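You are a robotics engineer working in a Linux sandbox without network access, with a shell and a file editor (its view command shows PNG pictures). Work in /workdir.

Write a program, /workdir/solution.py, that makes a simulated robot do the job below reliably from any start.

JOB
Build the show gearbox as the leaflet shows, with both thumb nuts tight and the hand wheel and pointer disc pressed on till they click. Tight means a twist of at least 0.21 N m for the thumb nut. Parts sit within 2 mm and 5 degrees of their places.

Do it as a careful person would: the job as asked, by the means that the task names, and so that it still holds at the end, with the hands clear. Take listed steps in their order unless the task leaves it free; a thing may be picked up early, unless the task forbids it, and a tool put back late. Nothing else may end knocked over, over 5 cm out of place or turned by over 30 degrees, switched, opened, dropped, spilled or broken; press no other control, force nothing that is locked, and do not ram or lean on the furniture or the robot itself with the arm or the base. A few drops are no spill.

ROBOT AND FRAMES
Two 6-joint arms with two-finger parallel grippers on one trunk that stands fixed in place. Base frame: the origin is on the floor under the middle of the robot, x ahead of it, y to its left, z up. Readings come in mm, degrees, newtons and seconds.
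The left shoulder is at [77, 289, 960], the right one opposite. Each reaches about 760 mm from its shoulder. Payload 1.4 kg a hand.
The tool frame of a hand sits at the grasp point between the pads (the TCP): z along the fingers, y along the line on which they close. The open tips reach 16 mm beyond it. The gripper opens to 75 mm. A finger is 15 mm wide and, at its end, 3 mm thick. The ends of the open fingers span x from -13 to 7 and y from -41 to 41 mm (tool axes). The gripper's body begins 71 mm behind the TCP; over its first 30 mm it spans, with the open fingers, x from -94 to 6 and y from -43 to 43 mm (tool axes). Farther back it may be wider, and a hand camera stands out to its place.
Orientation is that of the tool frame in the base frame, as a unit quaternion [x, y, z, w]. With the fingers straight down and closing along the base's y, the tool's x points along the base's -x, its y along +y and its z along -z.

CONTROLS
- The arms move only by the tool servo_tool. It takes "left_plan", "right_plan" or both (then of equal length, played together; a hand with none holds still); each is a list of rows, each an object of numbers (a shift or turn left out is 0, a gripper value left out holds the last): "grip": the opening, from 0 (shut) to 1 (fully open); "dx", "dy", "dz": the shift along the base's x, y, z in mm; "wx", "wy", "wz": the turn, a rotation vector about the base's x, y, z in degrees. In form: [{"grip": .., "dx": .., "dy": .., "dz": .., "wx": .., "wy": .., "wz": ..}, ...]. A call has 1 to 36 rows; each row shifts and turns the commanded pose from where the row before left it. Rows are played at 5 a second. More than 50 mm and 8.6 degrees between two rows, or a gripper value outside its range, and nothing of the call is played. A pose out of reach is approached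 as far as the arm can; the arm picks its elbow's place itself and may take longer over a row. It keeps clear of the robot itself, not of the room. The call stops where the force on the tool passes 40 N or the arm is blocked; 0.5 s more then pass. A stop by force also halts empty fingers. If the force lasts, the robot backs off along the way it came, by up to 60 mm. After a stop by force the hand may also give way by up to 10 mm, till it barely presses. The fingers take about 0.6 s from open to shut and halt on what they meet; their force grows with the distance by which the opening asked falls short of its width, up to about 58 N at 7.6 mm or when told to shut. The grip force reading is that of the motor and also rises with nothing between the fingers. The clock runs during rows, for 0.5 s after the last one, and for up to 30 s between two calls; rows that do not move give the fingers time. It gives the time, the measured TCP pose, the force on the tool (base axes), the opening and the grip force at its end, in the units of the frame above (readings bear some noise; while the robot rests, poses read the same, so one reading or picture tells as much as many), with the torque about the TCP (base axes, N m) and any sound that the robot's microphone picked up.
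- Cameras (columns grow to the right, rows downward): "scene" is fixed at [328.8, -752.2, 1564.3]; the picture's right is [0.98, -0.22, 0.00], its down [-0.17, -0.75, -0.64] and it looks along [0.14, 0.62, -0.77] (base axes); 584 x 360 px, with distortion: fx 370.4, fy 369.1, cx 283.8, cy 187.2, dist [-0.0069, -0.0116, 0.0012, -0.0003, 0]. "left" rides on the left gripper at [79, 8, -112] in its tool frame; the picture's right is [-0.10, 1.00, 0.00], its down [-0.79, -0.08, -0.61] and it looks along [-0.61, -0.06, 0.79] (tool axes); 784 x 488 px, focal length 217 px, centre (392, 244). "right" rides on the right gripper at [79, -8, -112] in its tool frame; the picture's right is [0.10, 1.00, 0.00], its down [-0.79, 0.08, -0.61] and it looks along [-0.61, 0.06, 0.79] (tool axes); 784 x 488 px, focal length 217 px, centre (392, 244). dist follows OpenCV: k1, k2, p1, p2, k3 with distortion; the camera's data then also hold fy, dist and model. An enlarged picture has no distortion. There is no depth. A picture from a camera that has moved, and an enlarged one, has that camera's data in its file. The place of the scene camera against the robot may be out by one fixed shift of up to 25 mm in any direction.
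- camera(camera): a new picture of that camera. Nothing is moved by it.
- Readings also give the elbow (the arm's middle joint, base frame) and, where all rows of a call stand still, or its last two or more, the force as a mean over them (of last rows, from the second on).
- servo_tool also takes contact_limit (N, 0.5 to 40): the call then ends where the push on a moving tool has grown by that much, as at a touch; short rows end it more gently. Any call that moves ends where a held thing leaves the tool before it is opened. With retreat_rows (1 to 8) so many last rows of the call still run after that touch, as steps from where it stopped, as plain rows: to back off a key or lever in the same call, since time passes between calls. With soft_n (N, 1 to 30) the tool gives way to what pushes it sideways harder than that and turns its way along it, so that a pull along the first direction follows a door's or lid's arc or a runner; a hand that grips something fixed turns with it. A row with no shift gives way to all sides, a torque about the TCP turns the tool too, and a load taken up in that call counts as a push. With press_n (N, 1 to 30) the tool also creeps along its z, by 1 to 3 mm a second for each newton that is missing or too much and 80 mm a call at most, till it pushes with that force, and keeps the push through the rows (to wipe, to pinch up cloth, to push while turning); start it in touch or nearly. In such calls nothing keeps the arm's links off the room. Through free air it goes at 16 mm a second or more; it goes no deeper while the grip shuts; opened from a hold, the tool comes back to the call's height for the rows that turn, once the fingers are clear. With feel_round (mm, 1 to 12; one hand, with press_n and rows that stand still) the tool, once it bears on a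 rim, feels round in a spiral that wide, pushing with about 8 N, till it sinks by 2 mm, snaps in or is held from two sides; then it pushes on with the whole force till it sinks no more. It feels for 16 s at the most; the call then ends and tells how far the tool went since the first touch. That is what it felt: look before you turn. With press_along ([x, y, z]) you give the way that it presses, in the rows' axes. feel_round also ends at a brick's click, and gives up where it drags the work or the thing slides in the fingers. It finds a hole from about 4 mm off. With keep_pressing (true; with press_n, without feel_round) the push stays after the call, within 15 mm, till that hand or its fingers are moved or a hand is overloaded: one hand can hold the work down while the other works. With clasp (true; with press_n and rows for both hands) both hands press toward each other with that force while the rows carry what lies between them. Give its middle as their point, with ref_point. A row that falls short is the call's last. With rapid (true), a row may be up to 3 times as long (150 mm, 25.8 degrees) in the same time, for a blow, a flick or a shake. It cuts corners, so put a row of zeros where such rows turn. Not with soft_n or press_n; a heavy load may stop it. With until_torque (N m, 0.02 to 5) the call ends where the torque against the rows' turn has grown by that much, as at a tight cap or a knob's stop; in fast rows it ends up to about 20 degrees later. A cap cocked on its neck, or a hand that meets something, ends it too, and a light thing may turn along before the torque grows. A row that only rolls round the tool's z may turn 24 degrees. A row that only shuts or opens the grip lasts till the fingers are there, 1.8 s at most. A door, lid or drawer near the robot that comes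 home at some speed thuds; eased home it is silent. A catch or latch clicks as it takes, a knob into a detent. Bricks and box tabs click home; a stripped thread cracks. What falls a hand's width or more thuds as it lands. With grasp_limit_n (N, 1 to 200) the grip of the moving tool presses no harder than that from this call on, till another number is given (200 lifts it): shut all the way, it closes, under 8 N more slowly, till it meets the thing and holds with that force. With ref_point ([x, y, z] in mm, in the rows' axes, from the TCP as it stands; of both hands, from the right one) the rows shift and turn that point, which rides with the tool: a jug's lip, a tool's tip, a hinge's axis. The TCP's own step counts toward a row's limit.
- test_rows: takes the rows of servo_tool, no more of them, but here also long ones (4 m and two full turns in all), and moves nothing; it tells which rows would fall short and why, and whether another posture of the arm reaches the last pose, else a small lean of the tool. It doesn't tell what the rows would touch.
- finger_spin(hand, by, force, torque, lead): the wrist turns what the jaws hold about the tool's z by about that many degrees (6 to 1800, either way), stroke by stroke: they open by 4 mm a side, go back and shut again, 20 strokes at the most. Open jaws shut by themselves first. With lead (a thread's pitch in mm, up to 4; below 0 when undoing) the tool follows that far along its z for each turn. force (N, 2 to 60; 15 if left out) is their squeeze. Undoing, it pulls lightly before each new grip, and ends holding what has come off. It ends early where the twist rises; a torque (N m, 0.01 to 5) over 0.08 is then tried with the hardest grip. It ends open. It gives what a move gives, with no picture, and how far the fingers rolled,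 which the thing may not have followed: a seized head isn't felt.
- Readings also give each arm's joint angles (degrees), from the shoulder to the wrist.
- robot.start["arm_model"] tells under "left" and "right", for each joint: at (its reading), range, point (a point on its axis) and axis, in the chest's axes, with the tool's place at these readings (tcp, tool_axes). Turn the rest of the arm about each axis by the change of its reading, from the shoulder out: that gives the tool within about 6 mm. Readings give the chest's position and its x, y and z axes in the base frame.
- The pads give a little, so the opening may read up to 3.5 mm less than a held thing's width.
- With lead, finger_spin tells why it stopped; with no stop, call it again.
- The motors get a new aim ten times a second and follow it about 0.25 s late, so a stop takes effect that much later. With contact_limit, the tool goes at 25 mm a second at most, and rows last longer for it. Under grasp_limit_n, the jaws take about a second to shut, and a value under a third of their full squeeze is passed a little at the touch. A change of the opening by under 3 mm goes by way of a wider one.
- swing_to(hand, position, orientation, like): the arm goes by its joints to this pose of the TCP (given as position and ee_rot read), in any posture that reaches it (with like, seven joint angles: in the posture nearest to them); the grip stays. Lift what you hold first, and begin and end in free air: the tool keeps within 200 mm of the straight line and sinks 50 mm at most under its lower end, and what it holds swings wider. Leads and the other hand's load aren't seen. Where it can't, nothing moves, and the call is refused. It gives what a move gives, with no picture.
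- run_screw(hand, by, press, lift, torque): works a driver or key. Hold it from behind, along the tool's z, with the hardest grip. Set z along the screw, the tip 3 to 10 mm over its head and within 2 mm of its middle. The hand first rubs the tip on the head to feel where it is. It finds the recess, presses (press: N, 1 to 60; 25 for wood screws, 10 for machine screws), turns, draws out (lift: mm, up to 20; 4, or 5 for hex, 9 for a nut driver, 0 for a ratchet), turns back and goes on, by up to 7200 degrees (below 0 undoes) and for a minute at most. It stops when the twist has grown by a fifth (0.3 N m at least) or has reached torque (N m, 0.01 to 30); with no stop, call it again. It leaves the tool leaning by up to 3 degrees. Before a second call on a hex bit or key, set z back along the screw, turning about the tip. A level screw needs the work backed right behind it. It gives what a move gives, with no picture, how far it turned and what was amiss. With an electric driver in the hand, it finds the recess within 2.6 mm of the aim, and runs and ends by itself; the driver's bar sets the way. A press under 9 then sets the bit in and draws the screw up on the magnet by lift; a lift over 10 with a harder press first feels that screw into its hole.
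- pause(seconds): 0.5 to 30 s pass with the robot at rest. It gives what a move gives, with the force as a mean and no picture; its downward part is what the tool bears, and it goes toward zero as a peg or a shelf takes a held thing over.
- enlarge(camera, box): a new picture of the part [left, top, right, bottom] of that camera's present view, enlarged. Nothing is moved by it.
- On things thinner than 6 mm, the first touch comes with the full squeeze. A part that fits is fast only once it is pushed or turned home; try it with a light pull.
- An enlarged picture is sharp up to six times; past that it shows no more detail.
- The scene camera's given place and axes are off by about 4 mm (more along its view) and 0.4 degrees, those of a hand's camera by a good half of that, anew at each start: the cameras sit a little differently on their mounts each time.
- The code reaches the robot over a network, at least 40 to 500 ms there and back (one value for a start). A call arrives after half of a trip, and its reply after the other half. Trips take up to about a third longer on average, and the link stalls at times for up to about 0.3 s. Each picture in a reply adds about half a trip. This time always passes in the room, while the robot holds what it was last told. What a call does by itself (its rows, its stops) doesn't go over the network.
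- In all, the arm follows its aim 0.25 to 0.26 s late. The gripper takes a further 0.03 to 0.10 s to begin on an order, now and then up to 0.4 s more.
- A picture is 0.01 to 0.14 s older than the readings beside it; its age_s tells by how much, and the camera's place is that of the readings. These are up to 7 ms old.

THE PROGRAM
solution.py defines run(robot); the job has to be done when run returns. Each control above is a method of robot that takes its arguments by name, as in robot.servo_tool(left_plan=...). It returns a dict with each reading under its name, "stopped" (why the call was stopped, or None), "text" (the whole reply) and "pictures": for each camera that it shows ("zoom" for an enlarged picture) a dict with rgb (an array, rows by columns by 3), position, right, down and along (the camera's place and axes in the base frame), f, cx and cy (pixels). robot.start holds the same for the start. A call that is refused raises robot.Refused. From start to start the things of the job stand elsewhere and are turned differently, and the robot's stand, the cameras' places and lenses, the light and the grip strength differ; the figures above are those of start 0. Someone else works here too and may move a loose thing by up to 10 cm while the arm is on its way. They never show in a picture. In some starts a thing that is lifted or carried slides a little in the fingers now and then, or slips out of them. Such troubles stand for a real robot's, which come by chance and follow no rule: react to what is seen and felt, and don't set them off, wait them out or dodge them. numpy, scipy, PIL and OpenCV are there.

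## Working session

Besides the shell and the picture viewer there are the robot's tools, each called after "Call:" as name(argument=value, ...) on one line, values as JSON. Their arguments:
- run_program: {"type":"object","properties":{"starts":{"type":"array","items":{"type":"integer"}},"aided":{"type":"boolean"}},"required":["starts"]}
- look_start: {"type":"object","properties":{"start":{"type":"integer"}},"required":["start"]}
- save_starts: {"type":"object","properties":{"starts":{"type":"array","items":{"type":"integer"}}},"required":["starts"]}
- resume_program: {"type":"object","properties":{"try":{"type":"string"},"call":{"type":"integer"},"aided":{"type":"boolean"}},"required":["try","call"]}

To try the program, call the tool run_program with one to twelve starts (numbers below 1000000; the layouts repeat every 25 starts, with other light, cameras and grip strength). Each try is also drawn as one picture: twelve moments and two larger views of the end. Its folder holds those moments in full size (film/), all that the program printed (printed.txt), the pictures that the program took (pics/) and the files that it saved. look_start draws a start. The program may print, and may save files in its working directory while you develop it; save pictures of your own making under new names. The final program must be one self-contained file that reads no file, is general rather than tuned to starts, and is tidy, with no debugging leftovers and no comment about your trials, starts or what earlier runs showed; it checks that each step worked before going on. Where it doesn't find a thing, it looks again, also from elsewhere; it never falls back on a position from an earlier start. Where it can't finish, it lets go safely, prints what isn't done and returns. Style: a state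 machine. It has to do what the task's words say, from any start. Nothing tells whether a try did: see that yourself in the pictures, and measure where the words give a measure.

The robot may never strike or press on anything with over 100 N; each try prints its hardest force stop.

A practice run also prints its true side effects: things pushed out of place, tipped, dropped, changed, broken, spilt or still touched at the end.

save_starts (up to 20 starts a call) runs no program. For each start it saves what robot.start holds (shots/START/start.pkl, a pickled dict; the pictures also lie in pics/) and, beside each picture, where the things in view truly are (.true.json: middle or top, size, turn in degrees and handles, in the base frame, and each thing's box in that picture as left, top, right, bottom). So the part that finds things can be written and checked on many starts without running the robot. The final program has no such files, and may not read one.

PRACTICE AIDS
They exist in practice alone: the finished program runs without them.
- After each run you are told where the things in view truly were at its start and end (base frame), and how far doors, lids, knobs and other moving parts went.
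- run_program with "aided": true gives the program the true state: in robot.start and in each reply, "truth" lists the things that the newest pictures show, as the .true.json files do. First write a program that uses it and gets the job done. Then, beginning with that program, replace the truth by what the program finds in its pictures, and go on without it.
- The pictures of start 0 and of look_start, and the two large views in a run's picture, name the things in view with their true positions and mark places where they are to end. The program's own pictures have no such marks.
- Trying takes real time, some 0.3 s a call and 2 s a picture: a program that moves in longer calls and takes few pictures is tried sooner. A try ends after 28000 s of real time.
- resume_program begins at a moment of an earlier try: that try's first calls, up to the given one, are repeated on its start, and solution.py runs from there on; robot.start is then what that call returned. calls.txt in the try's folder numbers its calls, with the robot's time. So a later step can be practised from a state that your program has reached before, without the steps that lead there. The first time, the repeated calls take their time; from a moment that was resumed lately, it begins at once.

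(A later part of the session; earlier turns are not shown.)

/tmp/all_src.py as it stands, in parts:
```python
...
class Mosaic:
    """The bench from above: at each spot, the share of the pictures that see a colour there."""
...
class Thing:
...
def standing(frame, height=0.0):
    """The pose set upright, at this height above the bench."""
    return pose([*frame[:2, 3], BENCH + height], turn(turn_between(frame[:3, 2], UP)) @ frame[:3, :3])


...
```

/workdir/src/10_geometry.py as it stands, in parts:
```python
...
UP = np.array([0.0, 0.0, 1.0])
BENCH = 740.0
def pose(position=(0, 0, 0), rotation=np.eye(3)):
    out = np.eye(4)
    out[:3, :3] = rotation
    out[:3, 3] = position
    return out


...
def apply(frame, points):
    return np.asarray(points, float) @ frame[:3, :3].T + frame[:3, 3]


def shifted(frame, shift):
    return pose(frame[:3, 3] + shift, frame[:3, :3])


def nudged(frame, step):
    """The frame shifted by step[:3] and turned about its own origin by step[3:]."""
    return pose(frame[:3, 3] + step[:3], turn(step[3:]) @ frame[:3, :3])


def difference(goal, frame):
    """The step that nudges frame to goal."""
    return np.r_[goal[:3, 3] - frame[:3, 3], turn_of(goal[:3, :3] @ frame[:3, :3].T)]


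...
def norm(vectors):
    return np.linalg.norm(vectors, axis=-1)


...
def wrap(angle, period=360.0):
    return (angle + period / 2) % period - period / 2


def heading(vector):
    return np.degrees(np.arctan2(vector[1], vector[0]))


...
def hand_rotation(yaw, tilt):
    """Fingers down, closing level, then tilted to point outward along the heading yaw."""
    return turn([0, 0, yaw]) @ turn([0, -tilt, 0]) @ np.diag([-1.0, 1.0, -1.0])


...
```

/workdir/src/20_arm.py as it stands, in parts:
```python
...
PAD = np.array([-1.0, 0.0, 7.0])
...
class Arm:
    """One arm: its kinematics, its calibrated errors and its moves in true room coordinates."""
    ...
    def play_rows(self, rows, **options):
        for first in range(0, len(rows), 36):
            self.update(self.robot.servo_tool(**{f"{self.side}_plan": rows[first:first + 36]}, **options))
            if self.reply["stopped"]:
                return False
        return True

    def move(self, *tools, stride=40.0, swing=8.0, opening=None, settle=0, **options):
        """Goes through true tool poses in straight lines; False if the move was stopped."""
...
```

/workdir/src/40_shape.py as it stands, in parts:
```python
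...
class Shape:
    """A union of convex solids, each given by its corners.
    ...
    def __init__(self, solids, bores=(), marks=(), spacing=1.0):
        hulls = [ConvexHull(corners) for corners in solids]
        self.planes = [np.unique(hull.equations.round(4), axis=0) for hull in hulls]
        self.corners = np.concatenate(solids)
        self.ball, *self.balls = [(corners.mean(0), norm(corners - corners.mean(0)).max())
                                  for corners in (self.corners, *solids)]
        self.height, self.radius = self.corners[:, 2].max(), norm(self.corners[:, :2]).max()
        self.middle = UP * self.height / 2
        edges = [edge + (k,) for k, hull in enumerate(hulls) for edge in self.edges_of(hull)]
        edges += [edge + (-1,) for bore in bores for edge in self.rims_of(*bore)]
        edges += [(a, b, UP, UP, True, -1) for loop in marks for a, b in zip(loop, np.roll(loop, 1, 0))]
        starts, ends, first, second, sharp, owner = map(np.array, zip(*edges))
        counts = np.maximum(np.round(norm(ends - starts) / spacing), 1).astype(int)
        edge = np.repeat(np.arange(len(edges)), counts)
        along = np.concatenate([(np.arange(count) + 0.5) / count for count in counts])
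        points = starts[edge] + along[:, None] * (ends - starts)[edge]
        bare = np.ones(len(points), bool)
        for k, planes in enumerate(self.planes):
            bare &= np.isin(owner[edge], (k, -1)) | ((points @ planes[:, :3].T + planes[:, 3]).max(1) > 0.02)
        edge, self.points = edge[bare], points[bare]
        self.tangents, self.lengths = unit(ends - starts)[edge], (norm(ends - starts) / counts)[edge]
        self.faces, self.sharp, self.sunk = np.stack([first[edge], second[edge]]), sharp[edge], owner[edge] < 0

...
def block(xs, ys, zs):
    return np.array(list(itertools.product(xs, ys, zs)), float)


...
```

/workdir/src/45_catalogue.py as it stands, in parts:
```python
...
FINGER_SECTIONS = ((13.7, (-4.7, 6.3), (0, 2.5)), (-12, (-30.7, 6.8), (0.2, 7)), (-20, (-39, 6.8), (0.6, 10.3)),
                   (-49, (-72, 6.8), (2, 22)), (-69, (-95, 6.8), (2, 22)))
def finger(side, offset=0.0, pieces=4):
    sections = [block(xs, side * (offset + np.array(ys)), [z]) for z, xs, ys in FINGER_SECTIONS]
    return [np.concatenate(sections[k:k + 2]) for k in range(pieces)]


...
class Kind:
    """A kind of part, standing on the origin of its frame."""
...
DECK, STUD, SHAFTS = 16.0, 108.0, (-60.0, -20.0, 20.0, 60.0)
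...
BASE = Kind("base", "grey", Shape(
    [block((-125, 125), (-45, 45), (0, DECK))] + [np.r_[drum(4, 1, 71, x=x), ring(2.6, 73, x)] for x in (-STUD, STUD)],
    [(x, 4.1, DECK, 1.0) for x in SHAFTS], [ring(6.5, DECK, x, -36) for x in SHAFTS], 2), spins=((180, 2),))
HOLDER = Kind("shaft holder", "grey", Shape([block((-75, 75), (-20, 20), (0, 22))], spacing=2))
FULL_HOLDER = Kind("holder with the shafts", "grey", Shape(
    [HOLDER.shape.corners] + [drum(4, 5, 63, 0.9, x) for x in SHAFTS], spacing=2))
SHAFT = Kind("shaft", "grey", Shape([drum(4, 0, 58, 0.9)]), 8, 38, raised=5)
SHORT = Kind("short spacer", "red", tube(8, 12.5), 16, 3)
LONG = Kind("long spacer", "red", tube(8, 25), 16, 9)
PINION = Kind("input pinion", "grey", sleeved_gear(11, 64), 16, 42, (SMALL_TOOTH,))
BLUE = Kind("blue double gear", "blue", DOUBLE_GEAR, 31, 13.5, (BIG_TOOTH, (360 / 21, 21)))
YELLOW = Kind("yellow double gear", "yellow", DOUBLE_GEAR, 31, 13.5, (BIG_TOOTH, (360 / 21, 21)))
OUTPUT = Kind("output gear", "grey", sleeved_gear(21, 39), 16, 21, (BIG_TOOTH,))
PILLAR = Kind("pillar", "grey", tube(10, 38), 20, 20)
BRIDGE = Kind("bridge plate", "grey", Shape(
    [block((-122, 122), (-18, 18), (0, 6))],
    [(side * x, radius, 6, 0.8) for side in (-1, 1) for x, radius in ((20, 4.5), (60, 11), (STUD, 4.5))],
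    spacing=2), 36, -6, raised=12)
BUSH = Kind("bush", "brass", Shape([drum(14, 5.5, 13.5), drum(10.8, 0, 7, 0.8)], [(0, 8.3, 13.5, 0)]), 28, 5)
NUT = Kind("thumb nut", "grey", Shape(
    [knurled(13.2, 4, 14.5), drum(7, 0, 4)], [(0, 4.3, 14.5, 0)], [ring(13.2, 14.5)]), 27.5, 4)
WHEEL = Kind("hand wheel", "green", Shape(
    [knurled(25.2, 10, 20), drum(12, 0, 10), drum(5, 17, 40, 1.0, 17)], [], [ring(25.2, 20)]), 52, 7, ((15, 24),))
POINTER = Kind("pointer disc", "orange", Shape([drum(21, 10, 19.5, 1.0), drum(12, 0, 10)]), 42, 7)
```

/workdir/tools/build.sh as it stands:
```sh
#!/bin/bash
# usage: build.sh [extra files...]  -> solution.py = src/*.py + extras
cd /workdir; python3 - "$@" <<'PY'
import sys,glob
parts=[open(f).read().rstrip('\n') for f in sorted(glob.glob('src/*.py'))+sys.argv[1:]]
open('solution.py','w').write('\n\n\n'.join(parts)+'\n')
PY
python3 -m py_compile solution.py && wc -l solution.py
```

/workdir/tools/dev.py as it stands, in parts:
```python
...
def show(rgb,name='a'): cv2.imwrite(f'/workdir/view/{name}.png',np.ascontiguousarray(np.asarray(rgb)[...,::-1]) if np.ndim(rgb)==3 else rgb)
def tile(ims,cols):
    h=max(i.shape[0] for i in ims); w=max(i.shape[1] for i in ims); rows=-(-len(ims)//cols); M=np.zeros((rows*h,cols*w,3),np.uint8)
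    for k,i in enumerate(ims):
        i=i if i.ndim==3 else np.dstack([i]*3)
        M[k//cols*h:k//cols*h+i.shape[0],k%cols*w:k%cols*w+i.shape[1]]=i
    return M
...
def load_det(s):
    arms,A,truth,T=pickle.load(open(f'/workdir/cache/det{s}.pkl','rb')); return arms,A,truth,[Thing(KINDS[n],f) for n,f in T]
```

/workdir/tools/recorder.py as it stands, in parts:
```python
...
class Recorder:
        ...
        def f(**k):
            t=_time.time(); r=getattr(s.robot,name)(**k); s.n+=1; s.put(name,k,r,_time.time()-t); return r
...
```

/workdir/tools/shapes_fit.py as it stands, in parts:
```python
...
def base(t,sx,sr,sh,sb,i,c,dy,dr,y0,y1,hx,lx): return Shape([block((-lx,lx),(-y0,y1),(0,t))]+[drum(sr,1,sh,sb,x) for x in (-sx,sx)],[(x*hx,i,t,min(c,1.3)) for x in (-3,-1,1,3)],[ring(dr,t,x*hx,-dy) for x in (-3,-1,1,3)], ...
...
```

```bash
cd /workdir && cat > src/60_plan.py <<'EOF'
# ---------------------------------------------------------------- planning


def skin(corners, spacing):
    """Points spread over the surface of a convex solid."""
    hull, points = ConvexHull(corners), []
    for a, b, c in hull.points[hull.simplices]:
        count = int(max(norm(b - a), norm(c - a), norm(c - b)) / spacing * 1.5) + 1
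        points += [a + (i * (b - a) + j * (c - a)) / count for i in range(count + 1) for j in range(count + 1 - i)]
    points = np.r_[hull.points, points]
    return points[np.unique(np.round(points / spacing), axis=0, return_index=True)[1]]


FINGER_SKIN = np.concatenate([skin(solid, spacing) for solid, spacing in zip(finger(1), (2.5, 4, 5, 7))])
BODY_SKIN = np.concatenate([skin(block((-97, 10), (-48, 48), (-100, -66)), 8),
                            skin(block((60, 98), (-28, 28), (-131, -93)), 6),
                            skin(block((0, 60), (-12, 12), (-120, -104)), 6)])


def hand_skin(opening):
    one = FINGER_SKIN + [0, opening / 2, 0]
    return np.r_[one, one * [1, -1, 1], BODY_SKIN]


class Terrain:
    """The heights of all that stands on the bench, in 1 mm cells, and the same grown sideways by margins."""

    MARGINS, TRUNK = (0, 1.5, 3, 5, 8, 14), (150, 400)

    def __init__(self, things, clutter):
        heights = clutter.copy()
        solids = [apply(thing.frame, solid) for thing in things for solid in thing.kind.shape.solids]
        for corners in sorted(solids, key=lambda corners: corners[:, 2].max()):
            outline = cv2.convexHull(np.int32((corners[:, :2] - Mosaic.CORNER)[:, ::-1] * 16))
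            cv2.fillConvexPoly(heights, outline, int(np.clip(corners[:, 2].max() - BENCH, 0, 255)), shift=4)
        self.maps = [cv2.dilate(heights, np.uint8(np.hypot(*np.mgrid[-14:15, -14:15]) <= margin))
                     for margin in self.MARGINS]

    def headroom(self, points, level):
        """How far the lowest of these points is above the terrain, grown by that level's margin."""
        cells = np.clip(np.int32(points[:, :2] - Mosaic.CORNER + 0.5), 0, np.array(self.maps[0].shape) - 1)
        return np.min(points[:, 2] - BENCH - self.maps[level][cells[:, 0], cells[:, 1]])

    def clearance(self, points):
        """The greatest margin that these points keep; below 0 if they touch something."""
        if ((points[:, 0] < self.TRUNK[0]) & (np.abs(points[:, 1]) < self.TRUNK[1])).any():
            return -1
        return max((margin for level, margin in enumerate(self.MARGINS) if self.headroom(points, level) > 0), default=-1)

    def route(self, start, goal, points):
        """Tool poses from start to goal that take these points of the tool over all in between."""
        step = difference(goal, start)
        count = int(max(norm(step[:2]) / 10, norm(step[3:]) / 4)) + 1
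        poses = [nudged(start, step * k / count) for k in range(count + 1)]
        needed = np.array([tool[2, 3] + 12 - self.headroom(apply(tool, points), -1) for tool in poses])
        needed = ndimage.maximum_filter1d(needed, 9)
        needed = np.minimum(np.maximum.accumulate(needed), np.maximum.accumulate(needed[::-1])[::-1])
        lifted = [shifted(tool, max(height - tool[2, 3], 0) * UP) for tool, height in zip(poses, needed)]
        return lifted[:-1:3] + [lifted[-1], goal]


def clutter_heights(mosaic, things):
    """Heights for the large things at the back of the bench that are no part of the kit."""
    taken = (mosaic.bare < 0.5) & (mosaic.spots[..., 0] > 560) & (mosaic.weight > 0)
    for thing in things:
        taken &= thing.kind.shape.radius + 15 < norm((mosaic.spots - thing.middle)[..., :2])
    beyond_bench = np.maximum.accumulate(mosaic.bare > 0.9, axis=0)
    depth = ndimage.distance_transform_edt(ndimage.binary_opening(taken & beyond_bench, iterations=6)) * Mosaic.STEP
    return np.uint8(np.kron(np.minimum((depth > 0) * 60 + 3 * depth, 220), np.ones((2, 2))))


def grasp_pose(point, yaw, tilt):
    """The tool pose whose pads are centred over a point and whose fingertips reach down to it."""
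    rotation = hand_rotation(yaw, tilt)
    tips = (block(FINGER_SECTIONS[0][1], [0], [FINGER_SECTIONS[0][0]]) - PAD) @ rotation.T
    return pose(point - tips[:, 2].min() * UP - rotation @ PAD, rotation)


@dataclass
class Site:
    """Where a hand is to close or open round a part."""
    point: np.ndarray
    terrain: Terrain
    opening: float
    rise: float          # how far the hand has to go straight up from there
    yaws: tuple = ()     # the headings that the part allows; any if there are none

    def best_yaw(self, arm, tilt):
        """The cost and heading of the best way for this arm to stand there."""
        ahead, points, best = heading(self.point - arm.foot), hand_skin(self.opening), (np.inf, None)
        for yaw in self.yaws or ahead + np.array(sorted(range(-105, 106, 15), key=abs)):
            tool, cost = grasp_pose(self.point, yaw, tilt), (wrap(yaw - ahead) / 60) ** 2
            clearance = self.terrain.clearance(apply(tool, points)) if cost < best[0] else -1
            if clearance < 0:
                continue
            cost += 30 / (1 + clearance) ** 1.5
            slack = min(arm.slack(tool), arm.slack(shifted(tool, self.rise * UP))) if cost < best[0] else -1
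            if slack > 1:
                best = min(best, (cost + 12 / slack, yaw))
        return best


@dataclass
class Plan:
    cost: float
    arm: Arm
    tilt: float
    yaws: list


def plan_for(arms, sites):
    """The arm, and the tilt and headings of its hand, that suit all the sites best; None if none does."""
    plans = []
    for tilt, arm in itertools.product((12, 20, 4, 28, -5, 35, 42, -15, 48), arms):
        cost, yaws = ((tilt - 12) / 14) ** 2, []
        for site in sites:
            too_far = norm((site.point - arm.foot)[:2]) > 580 + 4 * tilt
            if too_far or cost >= min((plan.cost for plan in plans), default=np.inf):
                break
            extra, yaw = site.best_yaw(arm, tilt)
            cost, yaws = cost + extra, yaws + [yaw]
        else:
            if np.isfinite(cost):
                plans.append(Plan(cost, arm, tilt, yaws))
    return min(plans, key=lambda plan: plan.cost, default=None)
EOF
python3 - <<'EOF'
p='/workdir/src/40_shape.py'; s=open(p).read()
s=s.replace("        self.corners = np.concatenate(solids)\n","        self.solids, self.corners = solids, np.concatenate(solids)\n")
open(p,'w').write(s)
p='/workdir/src/45_catalogue.py'; s=open(p).read()
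s+='''REST = Kind("bridge rest", "grey", Shape([block((x - 5, x + 5), (-25, 25), (0, 12)) for x in (-85, 85)], spacing=5))


@dataclass(frozen=True)
class Step:
    """A part's place in the frame of the base."""
    kind: Kind
    x: float
    seat: float   # height of its foot when it is home
    entry: float  # height of its foot when it first meets its hole or pin


S1, S2, S3, S4 = SHAFTS
SHAFT_FOOT, STUD_TOP, BRIDGE_TOP = 4.0, 73.0, DECK + 44
SHAFT_TOP, SLEEVE_TOP = SHAFT_FOOT + 58, DECK + 64
STEPS = (
    *(Step(SHAFT, x, SHAFT_FOOT, DECK) for x in SHAFTS),
    Step(SHORT, S3, DECK, SHAFT_TOP), Step(LONG, S4, DECK, SHAFT_TOP),
    Step(PINION, S1, DECK, SHAFT_TOP), Step(BLUE, S2, DECK, SHAFT_TOP),
    Step(YELLOW, S3, DECK + 12.5, SHAFT_TOP),
    Step(SHORT, S2, DECK + 24, SHAFT_TOP), Step(OUTPUT, S4, DECK + 25, SHAFT_TOP),
    *(Step(PILLAR, x, DECK, STUD_TOP) for x in (-STUD, STUD)),
    Step(BRIDGE, 0.0, DECK + 38, STUD_TOP),
    *(Step(BUSH, x, BRIDGE_TOP - 5.5, SLEEVE_TOP) for x in (S1, S4)),
    *(Step(NUT, x, BRIDGE_TOP, STUD_TOP) for x in (-STUD, STUD)),
    Step(WHEEL, S1, SLEEVE_TOP - 10, SLEEVE_TOP), Step(POINTER, S4, SLEEVE_TOP - 10, SLEEVE_TOP),
)
'''
open(p,'w').write(s)
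EOF
cat > /tmp/a.py <<'EOF'
exec(open('/workdir/tools/dev.py').read())
ims=[]
for s in sys.argv[1:]:
    arms,A,truth,T=load_det(s); t0=time.time()
    clutter=clutter_heights(Mosaic(A[:24],0),T)
    h=next(t for t in T if t.kind is FULL_HOLDER); h.kind=HOLDER; T+=[Thing(SHAFT,h.frame@pose([x,0,5])) for x in SHAFTS]
    T.append(Thing(REST,standing(next(t for t in T if t.kind is BRIDGE).frame))); base=next(t for t in T if t.kind is BASE)
    ims.append(cv2.resize(np.minimum(Terrain(T,clutter).maps[0][::-1,::-1]*3.,255).astype(np.uint8),None,fx=.55,fy=.55)); out=[]
    for st in STEPS:
        k=st.kind; seat=base.frame@pose([st.x,0,st.seat]); best=[]
        for part in [t for t in T if t.kind is k and not t.placed]:
            ter=Terrain([t for t in T if t is not part],clutter); yw=lambda f:(heading(f[:3,0]),heading(-f[:3,0])) if k is BRIDGE else ()
            sites=[Site(apply(part.frame,[0,0,k.tips]),ter,k.width+12,50,yw(part.frame)),Site(apply(seat,[0,0,k.tips]),ter,k.width+6,st.entry-st.seat+15,yw(seat))]
            p=plan_for(arms,sites)
            if p: best.append((p.cost,id(part),part,p,[ter.clearance(apply(grasp_pose(x.point,y,p.tilt),hand_skin(x.opening))) for x,y in zip(sites,p.yaws)]))
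        if not best: out.append(k.name[:5]+':NONE'); part.placed=True; part.frame=seat; continue
        c,_,part,p,cl=min(best); part.placed=True; part.frame=seat; out.append(f'{k.name[:4]}:{p.arm.side[0]}{p.tilt}/{p.yaws[0]:.0f}/{p.yaws[1]:.0f}'+(f'{cl}' if min(cl)<8 else ''))
    print(s,round(time.time()-t0),base.frame[:2,3],' '.join(out))
show(tile(ims,2))
EOF
python3 /tmp/a.py 0 1 2c 4 5 7 9
```

```text
0 29 [ 447.5  -143.36] shaf:l20/-15/-45 shaf:r28/39/24 shaf:r35/42/19 shaf:r42/44/14 shor:r35/43/19[14, 5] long:r12/48/14[14, 5] inpu:l28/-21/-45[14, 5] blue:r28/17/69 yell:l35/-6/-50 shor:l48/-32/-18[8, 5] outp:r12/-31/14 pill:r12/-1/34 pill:r20/-18/82 brid:r12/79/89 bush:r12/41/29 bush:r12/-10/14 thum:r28/-7/34 thum:r20/39/7 hand:r20/-25/29 poin:r12/-25/14
1 25 [ 454.51 -193.57] shaf:r12/41/23 shaf:r12/44/18 shaf:r20/46/12 shaf:r20/48/7 shor:r12/50/12[14, 5] long:r4/49/7[14, 5] inpu:r28/67/23[14, 5] blue:r20/-48/78 yell:r42/53/12 shor:r12/53/18[14, 5] outp:r20/-30/7 pill:r12/-19/28 pill:r12/35/-75 brid:r12/89/89 bush:r12/-44/23 bush:r20/19/7 thum:r20/-24/28 thum:r20/-9/-0 hand:r12/-37/23 poin:r12/-13/7
2c 28 [465.06 -97.67] shaf:l20/-8/-40 shaf:l20/-12/-43 shaf:l28/-16/-46 shaf:l35/-21/-49 shor:r28/49/24[14, 5] long:r20/20/19[14, 5] inpu:l20/-5/-40[14, 5] blue:r12/-30/89 yell:l28/-18/-46 shor:l28/-4/-13[14, 5] outp:r12/2/19 pill:l20/-62/-35 pill:r12/-17/88 brid:r12/89/89 bush:r12/-10/33 bush:r20/7/19 thum:r20/37/37 thum:l42/-28/-51 hand:r20/9/33 poin:r20/-3/19
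4 26 [ 443.68 -139.12] shaf:l35/-29/-45 shaf:l35/-25/-48 shaf:l35/-22/-50 shaf:l35/-18/-52 shor:r20/62/20[14, 5] long:r35/15/15[14, 5] inpu:l20/-5/-45[14, 5] blue:r12/-42/85 yell:l35/-19/-50 shor:r28/44/25[14, 5] outp:r12/-7/15 pill:r12/12/35 pill:r12/-19/-82 brid:r12/86/90 bush:r12/13/30 bush:r12/-6/15 thum:r12/-11/35 thum:r12/17/8 hand:r12/-24/30 poin:r28/-10/15
5 26 [ 409.94 -187.97] shaf:l20/-26/-51 shaf:l28/-28/-53 shaf:r28/28/15 shaf:r28/32/8 shor:r12/34/15[14, 5] long:l48/-14/-27[14, 5] inpu:r12/83/26[14, 5] blue:r20/-12/81 yell:r28/48/15 shor:r12/52/21[14, 5] outp:r12/-52/8 pill:r12/72/32 pill:r12/39/-74 brid:r12/87/90 bush:r12/-35/26 bush:r12/-22/8 thum:r12/-24/32 thum:r12/1/1 hand:r20/-16/26 poin:r12/-37/8
7 21 [447.29 -39.64] shaf:l12/-6/-36 shaf:l20/-1/-40 shaf:l20/-11/-43 shaf:l28/-16/-46 shor:l20/9/-28[14, 5] long:l28/-20/-31[14, 5] inpu:l12/-20/-36[14, 5] blue:r20/20/81 yell:l20/-3/-43 shor:l20/3/-25[8, 5] outp:r12/-3/27 pill:r20/-2/59 pill:r20/5/82 brid:r12/93/90 bush:NONE bush:NONE thum:l20/0/-31 thum:l35/-53/-49 hand:r20/-13/40 poin:r12/6/27
9 31 [ 446.37 -191.49] shaf:r12/34/24 shaf:r20/37/18 shaf:r28/40/13 shaf:r28/42/7 shor:r12/60/13[14, 5] long:r28/55/7[14, 5] inpu:r35/17/24[14, 5] blue:r20/-2/78 yell:l48/-41/-68 shor:r35/37/18[14, 5] outp:r12/-20/7 pill:r12/-29/29 pill:r28/-26/75 brid:r12/89/90 bush:r12/38/24 bush:r28/4/7 thum:r20/35/29 thum:r12/7/0 hand:r12/-39/24 poin:r12/-39/7
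```

View /workdir/view/a.png

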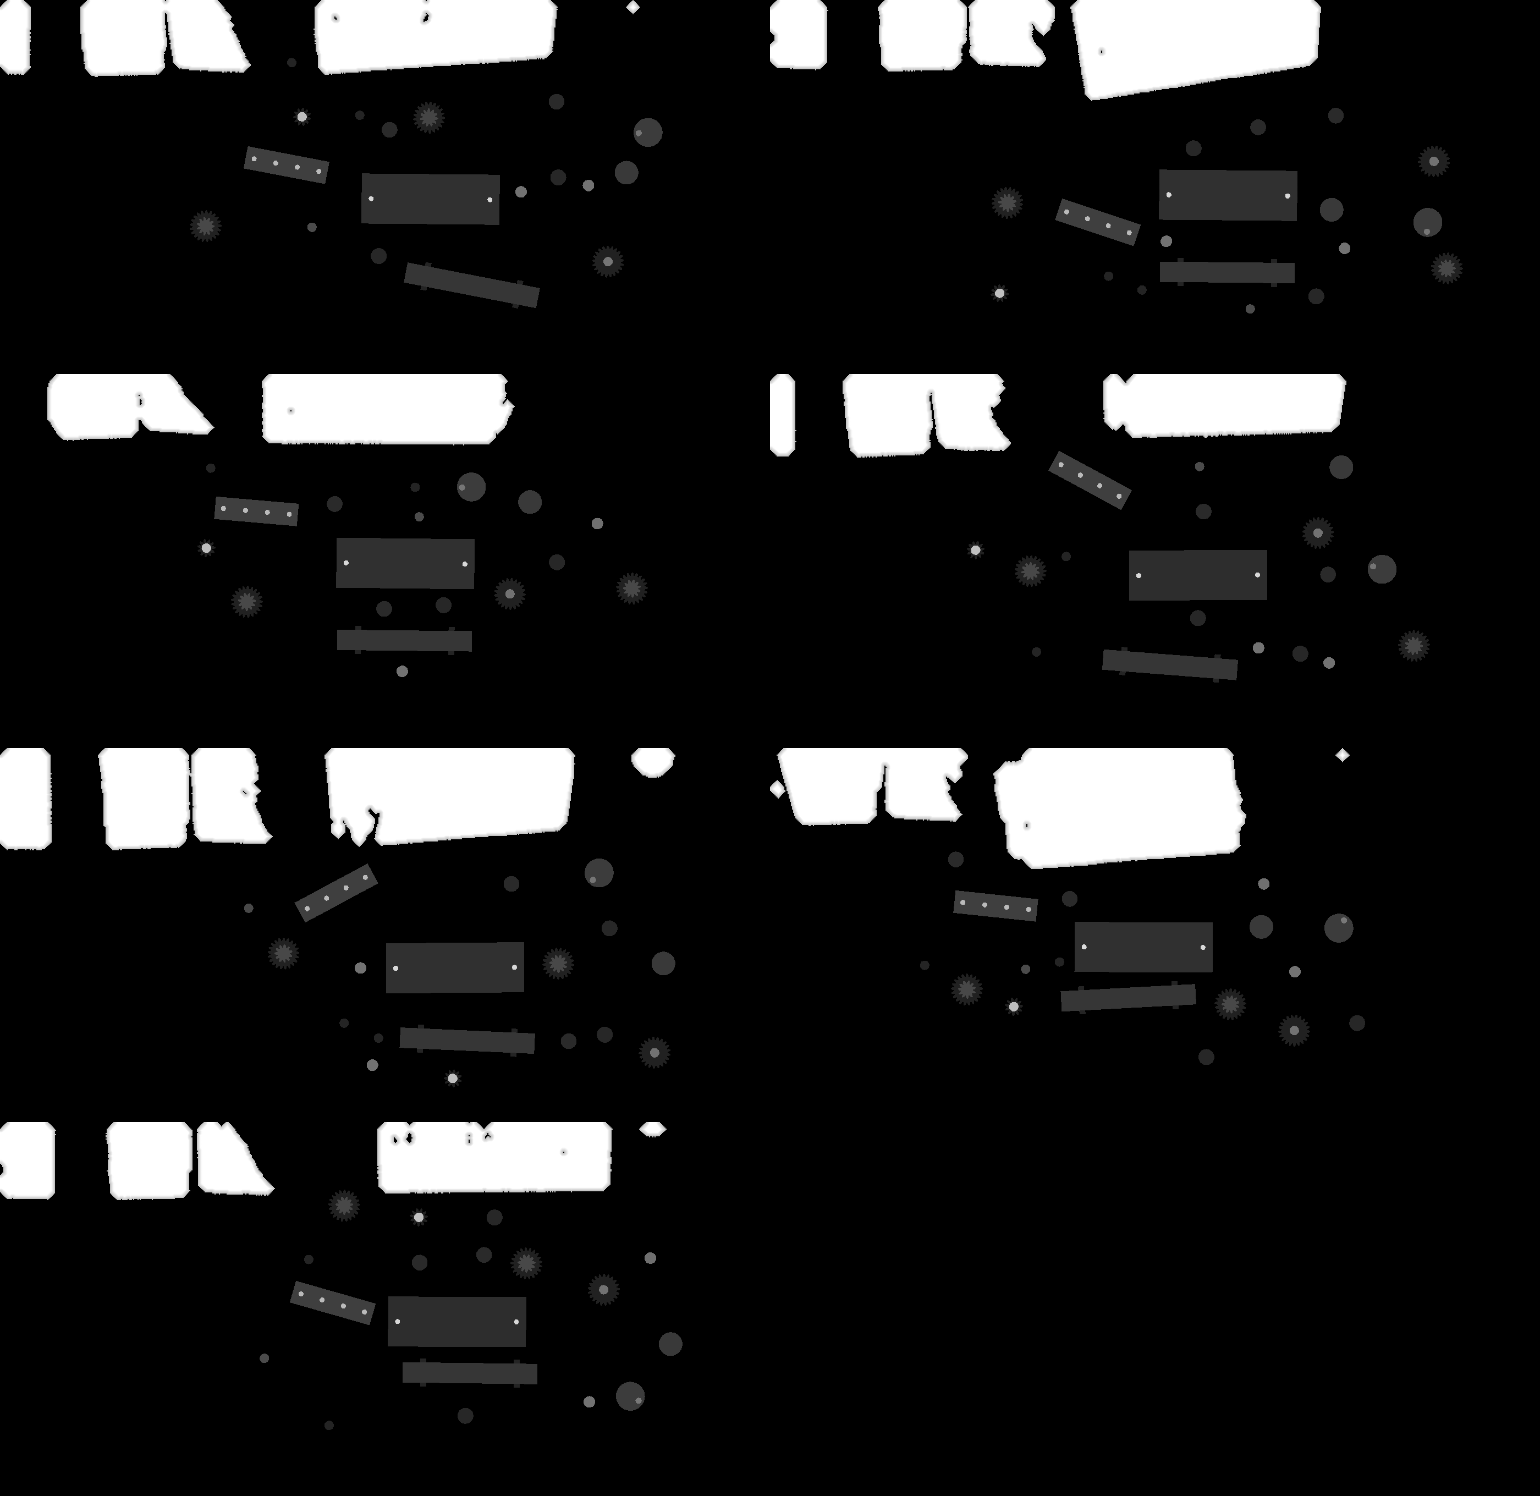

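```bash
cd /workdir && sed -i 's/0)\]), 28, 5)/0)]), 28, 7)/' src/45_catalogue.py && cat > /tmp/exp.py <<'EOF'
def run(robot):
    a=Arm(robot,'right'); f=open('o.txt','w')
    np.set_printoptions(precision=2,suppress=True,linewidth=200)
    for name,rows,opt in (('1x2',[{'dz':-2}],{}),('1x2+2still',[{'dz':-2}]+[{'dz':0}]*2,{}),('4x.5',[{'dz':-.5}]*4,{}),('10x.2',[{'dz':-.2}]*10,{}),('30x.07',[{'dz':-2/30}]*30,{}),('lim',[{'dz':-2}],dict(contact_limit=8)),('lim4',[{'dz':-.5}]*4,dict(contact_limit=3)),('soft',[{'dz':-2}],dict(soft_n=3)),('tiny',[{'dz':-.02}],{})):
        a.move(pose([450,-120,920],hand_rotation(25,15))); a.play_rows([{'dz':-5}]*2); P=[];F=[];st=0; t=a.reply['time']
        for k in range(14):
            st+=not a.play_rows(rows,**opt); P.append(np.r_[a.read[:3,3]-UP*k*sum(r['dz'] for r in rows),difference(a.read,pose(rotation=hand_rotation(25,15)))[3:]]); F.append(a.force)
        print(name,st,'t %.1f'%((a.reply['time']-t)/14),'sd',np.std(P,0),'dsd',np.std(np.diff(P,axis=0),0)[:3]/2**.5,'F',np.mean(F,0),np.std(F,0))
EOF
tools/build.sh /tmp/exp.py
```

```text
1166 solution.py
```

Call:
run_program(starts=[2])

```text
start 2: the program ran to its end; ended at 245 s after 144 calls; force stops 0; side effects: none; picture: runs/010_start2/film.png
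truly, at the start (base frame, mm): steel shaft middle [551.0, 242.0, 774.0], turned -94.0 degrees; steel shaft middle [548.0, 202.0, 774.0], turned -94.0 degrees; steel shaft middle [545.0, 162.0, 774.0], turned -94.0 degrees; steel shaft middle [542.0, 122.0, 774.0], turned -94.0 degrees; input pinion middle [479.0, 272.0, 772.0], turned -53.0 degrees; double gear middle [414.0, -501.0, 752.0], turned 120.0 degrees; double gear middle [382.0, 197.0, 752.0], turned 14.0 degrees; output gear middle [402.0, -280.0, 759.0], turned -143.0 degrees; short spacer middle [624.0, 266.0, 746.0], turned -75.0 degrees; short spacer middle [593.0, -106.0, 746.0], turned -24.0 degrees; long spacer middle [540.0, -114.0, 752.0], turned -80.0 degrees; bridge plate middle [315.0, -90.0, 755.0], turned -90.0 degrees; pillar middle [259.0, -86.0, 759.0], turned -123.0 degrees; flanged bush middle [460.0, -364.0, 747.0], turned -67.0 degrees; pillar middle [531.0, -437.0, 759.0], turned -145.0 degrees; flanged bush middle [380.0, -160.0, 747.0], turned 12.0 degrees
truly, at the end (base frame, mm): steel shaft middle [551.0, 242.0, 774.0], turned -94.0 degrees; steel shaft middle [548.0, 202.0, 774.0], turned -94.0 degrees; steel shaft middle [545.0, 162.0, 774.0], turned -94.0 degrees; steel shaft middle [542.0, 122.0, 774.0], turned -94.0 degrees; input pinion middle [479.0, 272.0, 772.0], turned -53.0 degrees; double gear middle [414.0, -501.0, 752.0], turned 120.0 degrees; double gear middle [382.0, 197.0, 752.0], turned 14.0 degrees; output gear middle [402.0, -280.0, 759.0], turned -143.0 degrees; short spacer middle [624.0, 266.0, 746.0], turned -75.0 degrees; short spacer middle [593.0, -106.0, 746.0], turned -24.0 degrees; long spacer middle [540.0, -114.0, 752.0], turned -80.0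 degrees; bridge plate middle [315.0, -90.0, 755.0], turned -90.0 degrees; pillar middle [259.0, -86.0, 759.0], turned -123.0 degrees; flanged bush middle [460.0, -364.0, 747.0], turned -67.0 degrees; pillar middle [531.0, -437.0, 759.0], turned -145.0 degrees; flanged bush middle [380.0, -160.0, 747.0], turned 12.0 degrees
1x2 0 t 0.8 sd [0.29 0.25 0.44 0.06 0.04 0.04] dsd [0.33 0.22 0.47] F [ 0.21 -0.01  0.65] [1.12 0.7  0.56]
1x2+2still 0 t 1.2 sd [0.36 0.27 1.02 0.07 0.1  0.05] dsd [0.28 0.16 0.36] F [0.34 0.03 0.78] [0.88 0.36 0.26]
4x.5 0 t 1.4 sd [0.41 0.36 1.44 0.1  0.2  0.03] dsd [0.33 0.27 0.49] F [ 0.16 -0.16  0.57] [0.95 0.49 0.6 ]
10x.2 0 t 2.6 sd [0.34 0.17 1.28 0.03 0.14 0.  ] dsd [0.29 0.16 0.53] F [0.29 0.12 0.39] [0.63 0.49 0.39]
30x.07 0 t 6.6 sd [0.33 0.33 3.66 0.05 0.11 0.06] dsd [0.31 0.35 0.48] F [0.35 0.2  0.47] [1.42 0.73 0.58]
lim 0 t 0.8 sd [0.29 0.38 0.93 0.04 0.13 0.05] dsd [0.36 0.31 0.64] F [0.36 0.17 0.75] [1.58 1.04 0.81]
lim4 8 t 1.2 sd [0.24 0.3  5.8  0.07 0.12 0.06] dsd [0.24 0.32 0.5 ] F [-0.08 -0.14  0.01] [0.88 0.51 0.82]
soft 0 t 0.8 sd [0.49 0.39 0.93 0.06 0.11 0.05] dsd [0.55 0.33 0.57] F [-0.16 -0.28  0.69] [1.89 1.04 0.49]
tiny 0 t 0.8 sd [0.05 0.05 0.05 0.   0.   0.  ] dsd [0.02 0.02 0.02] F [1.03 0.56 0.38] [0.18 0.2  0.18]
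```

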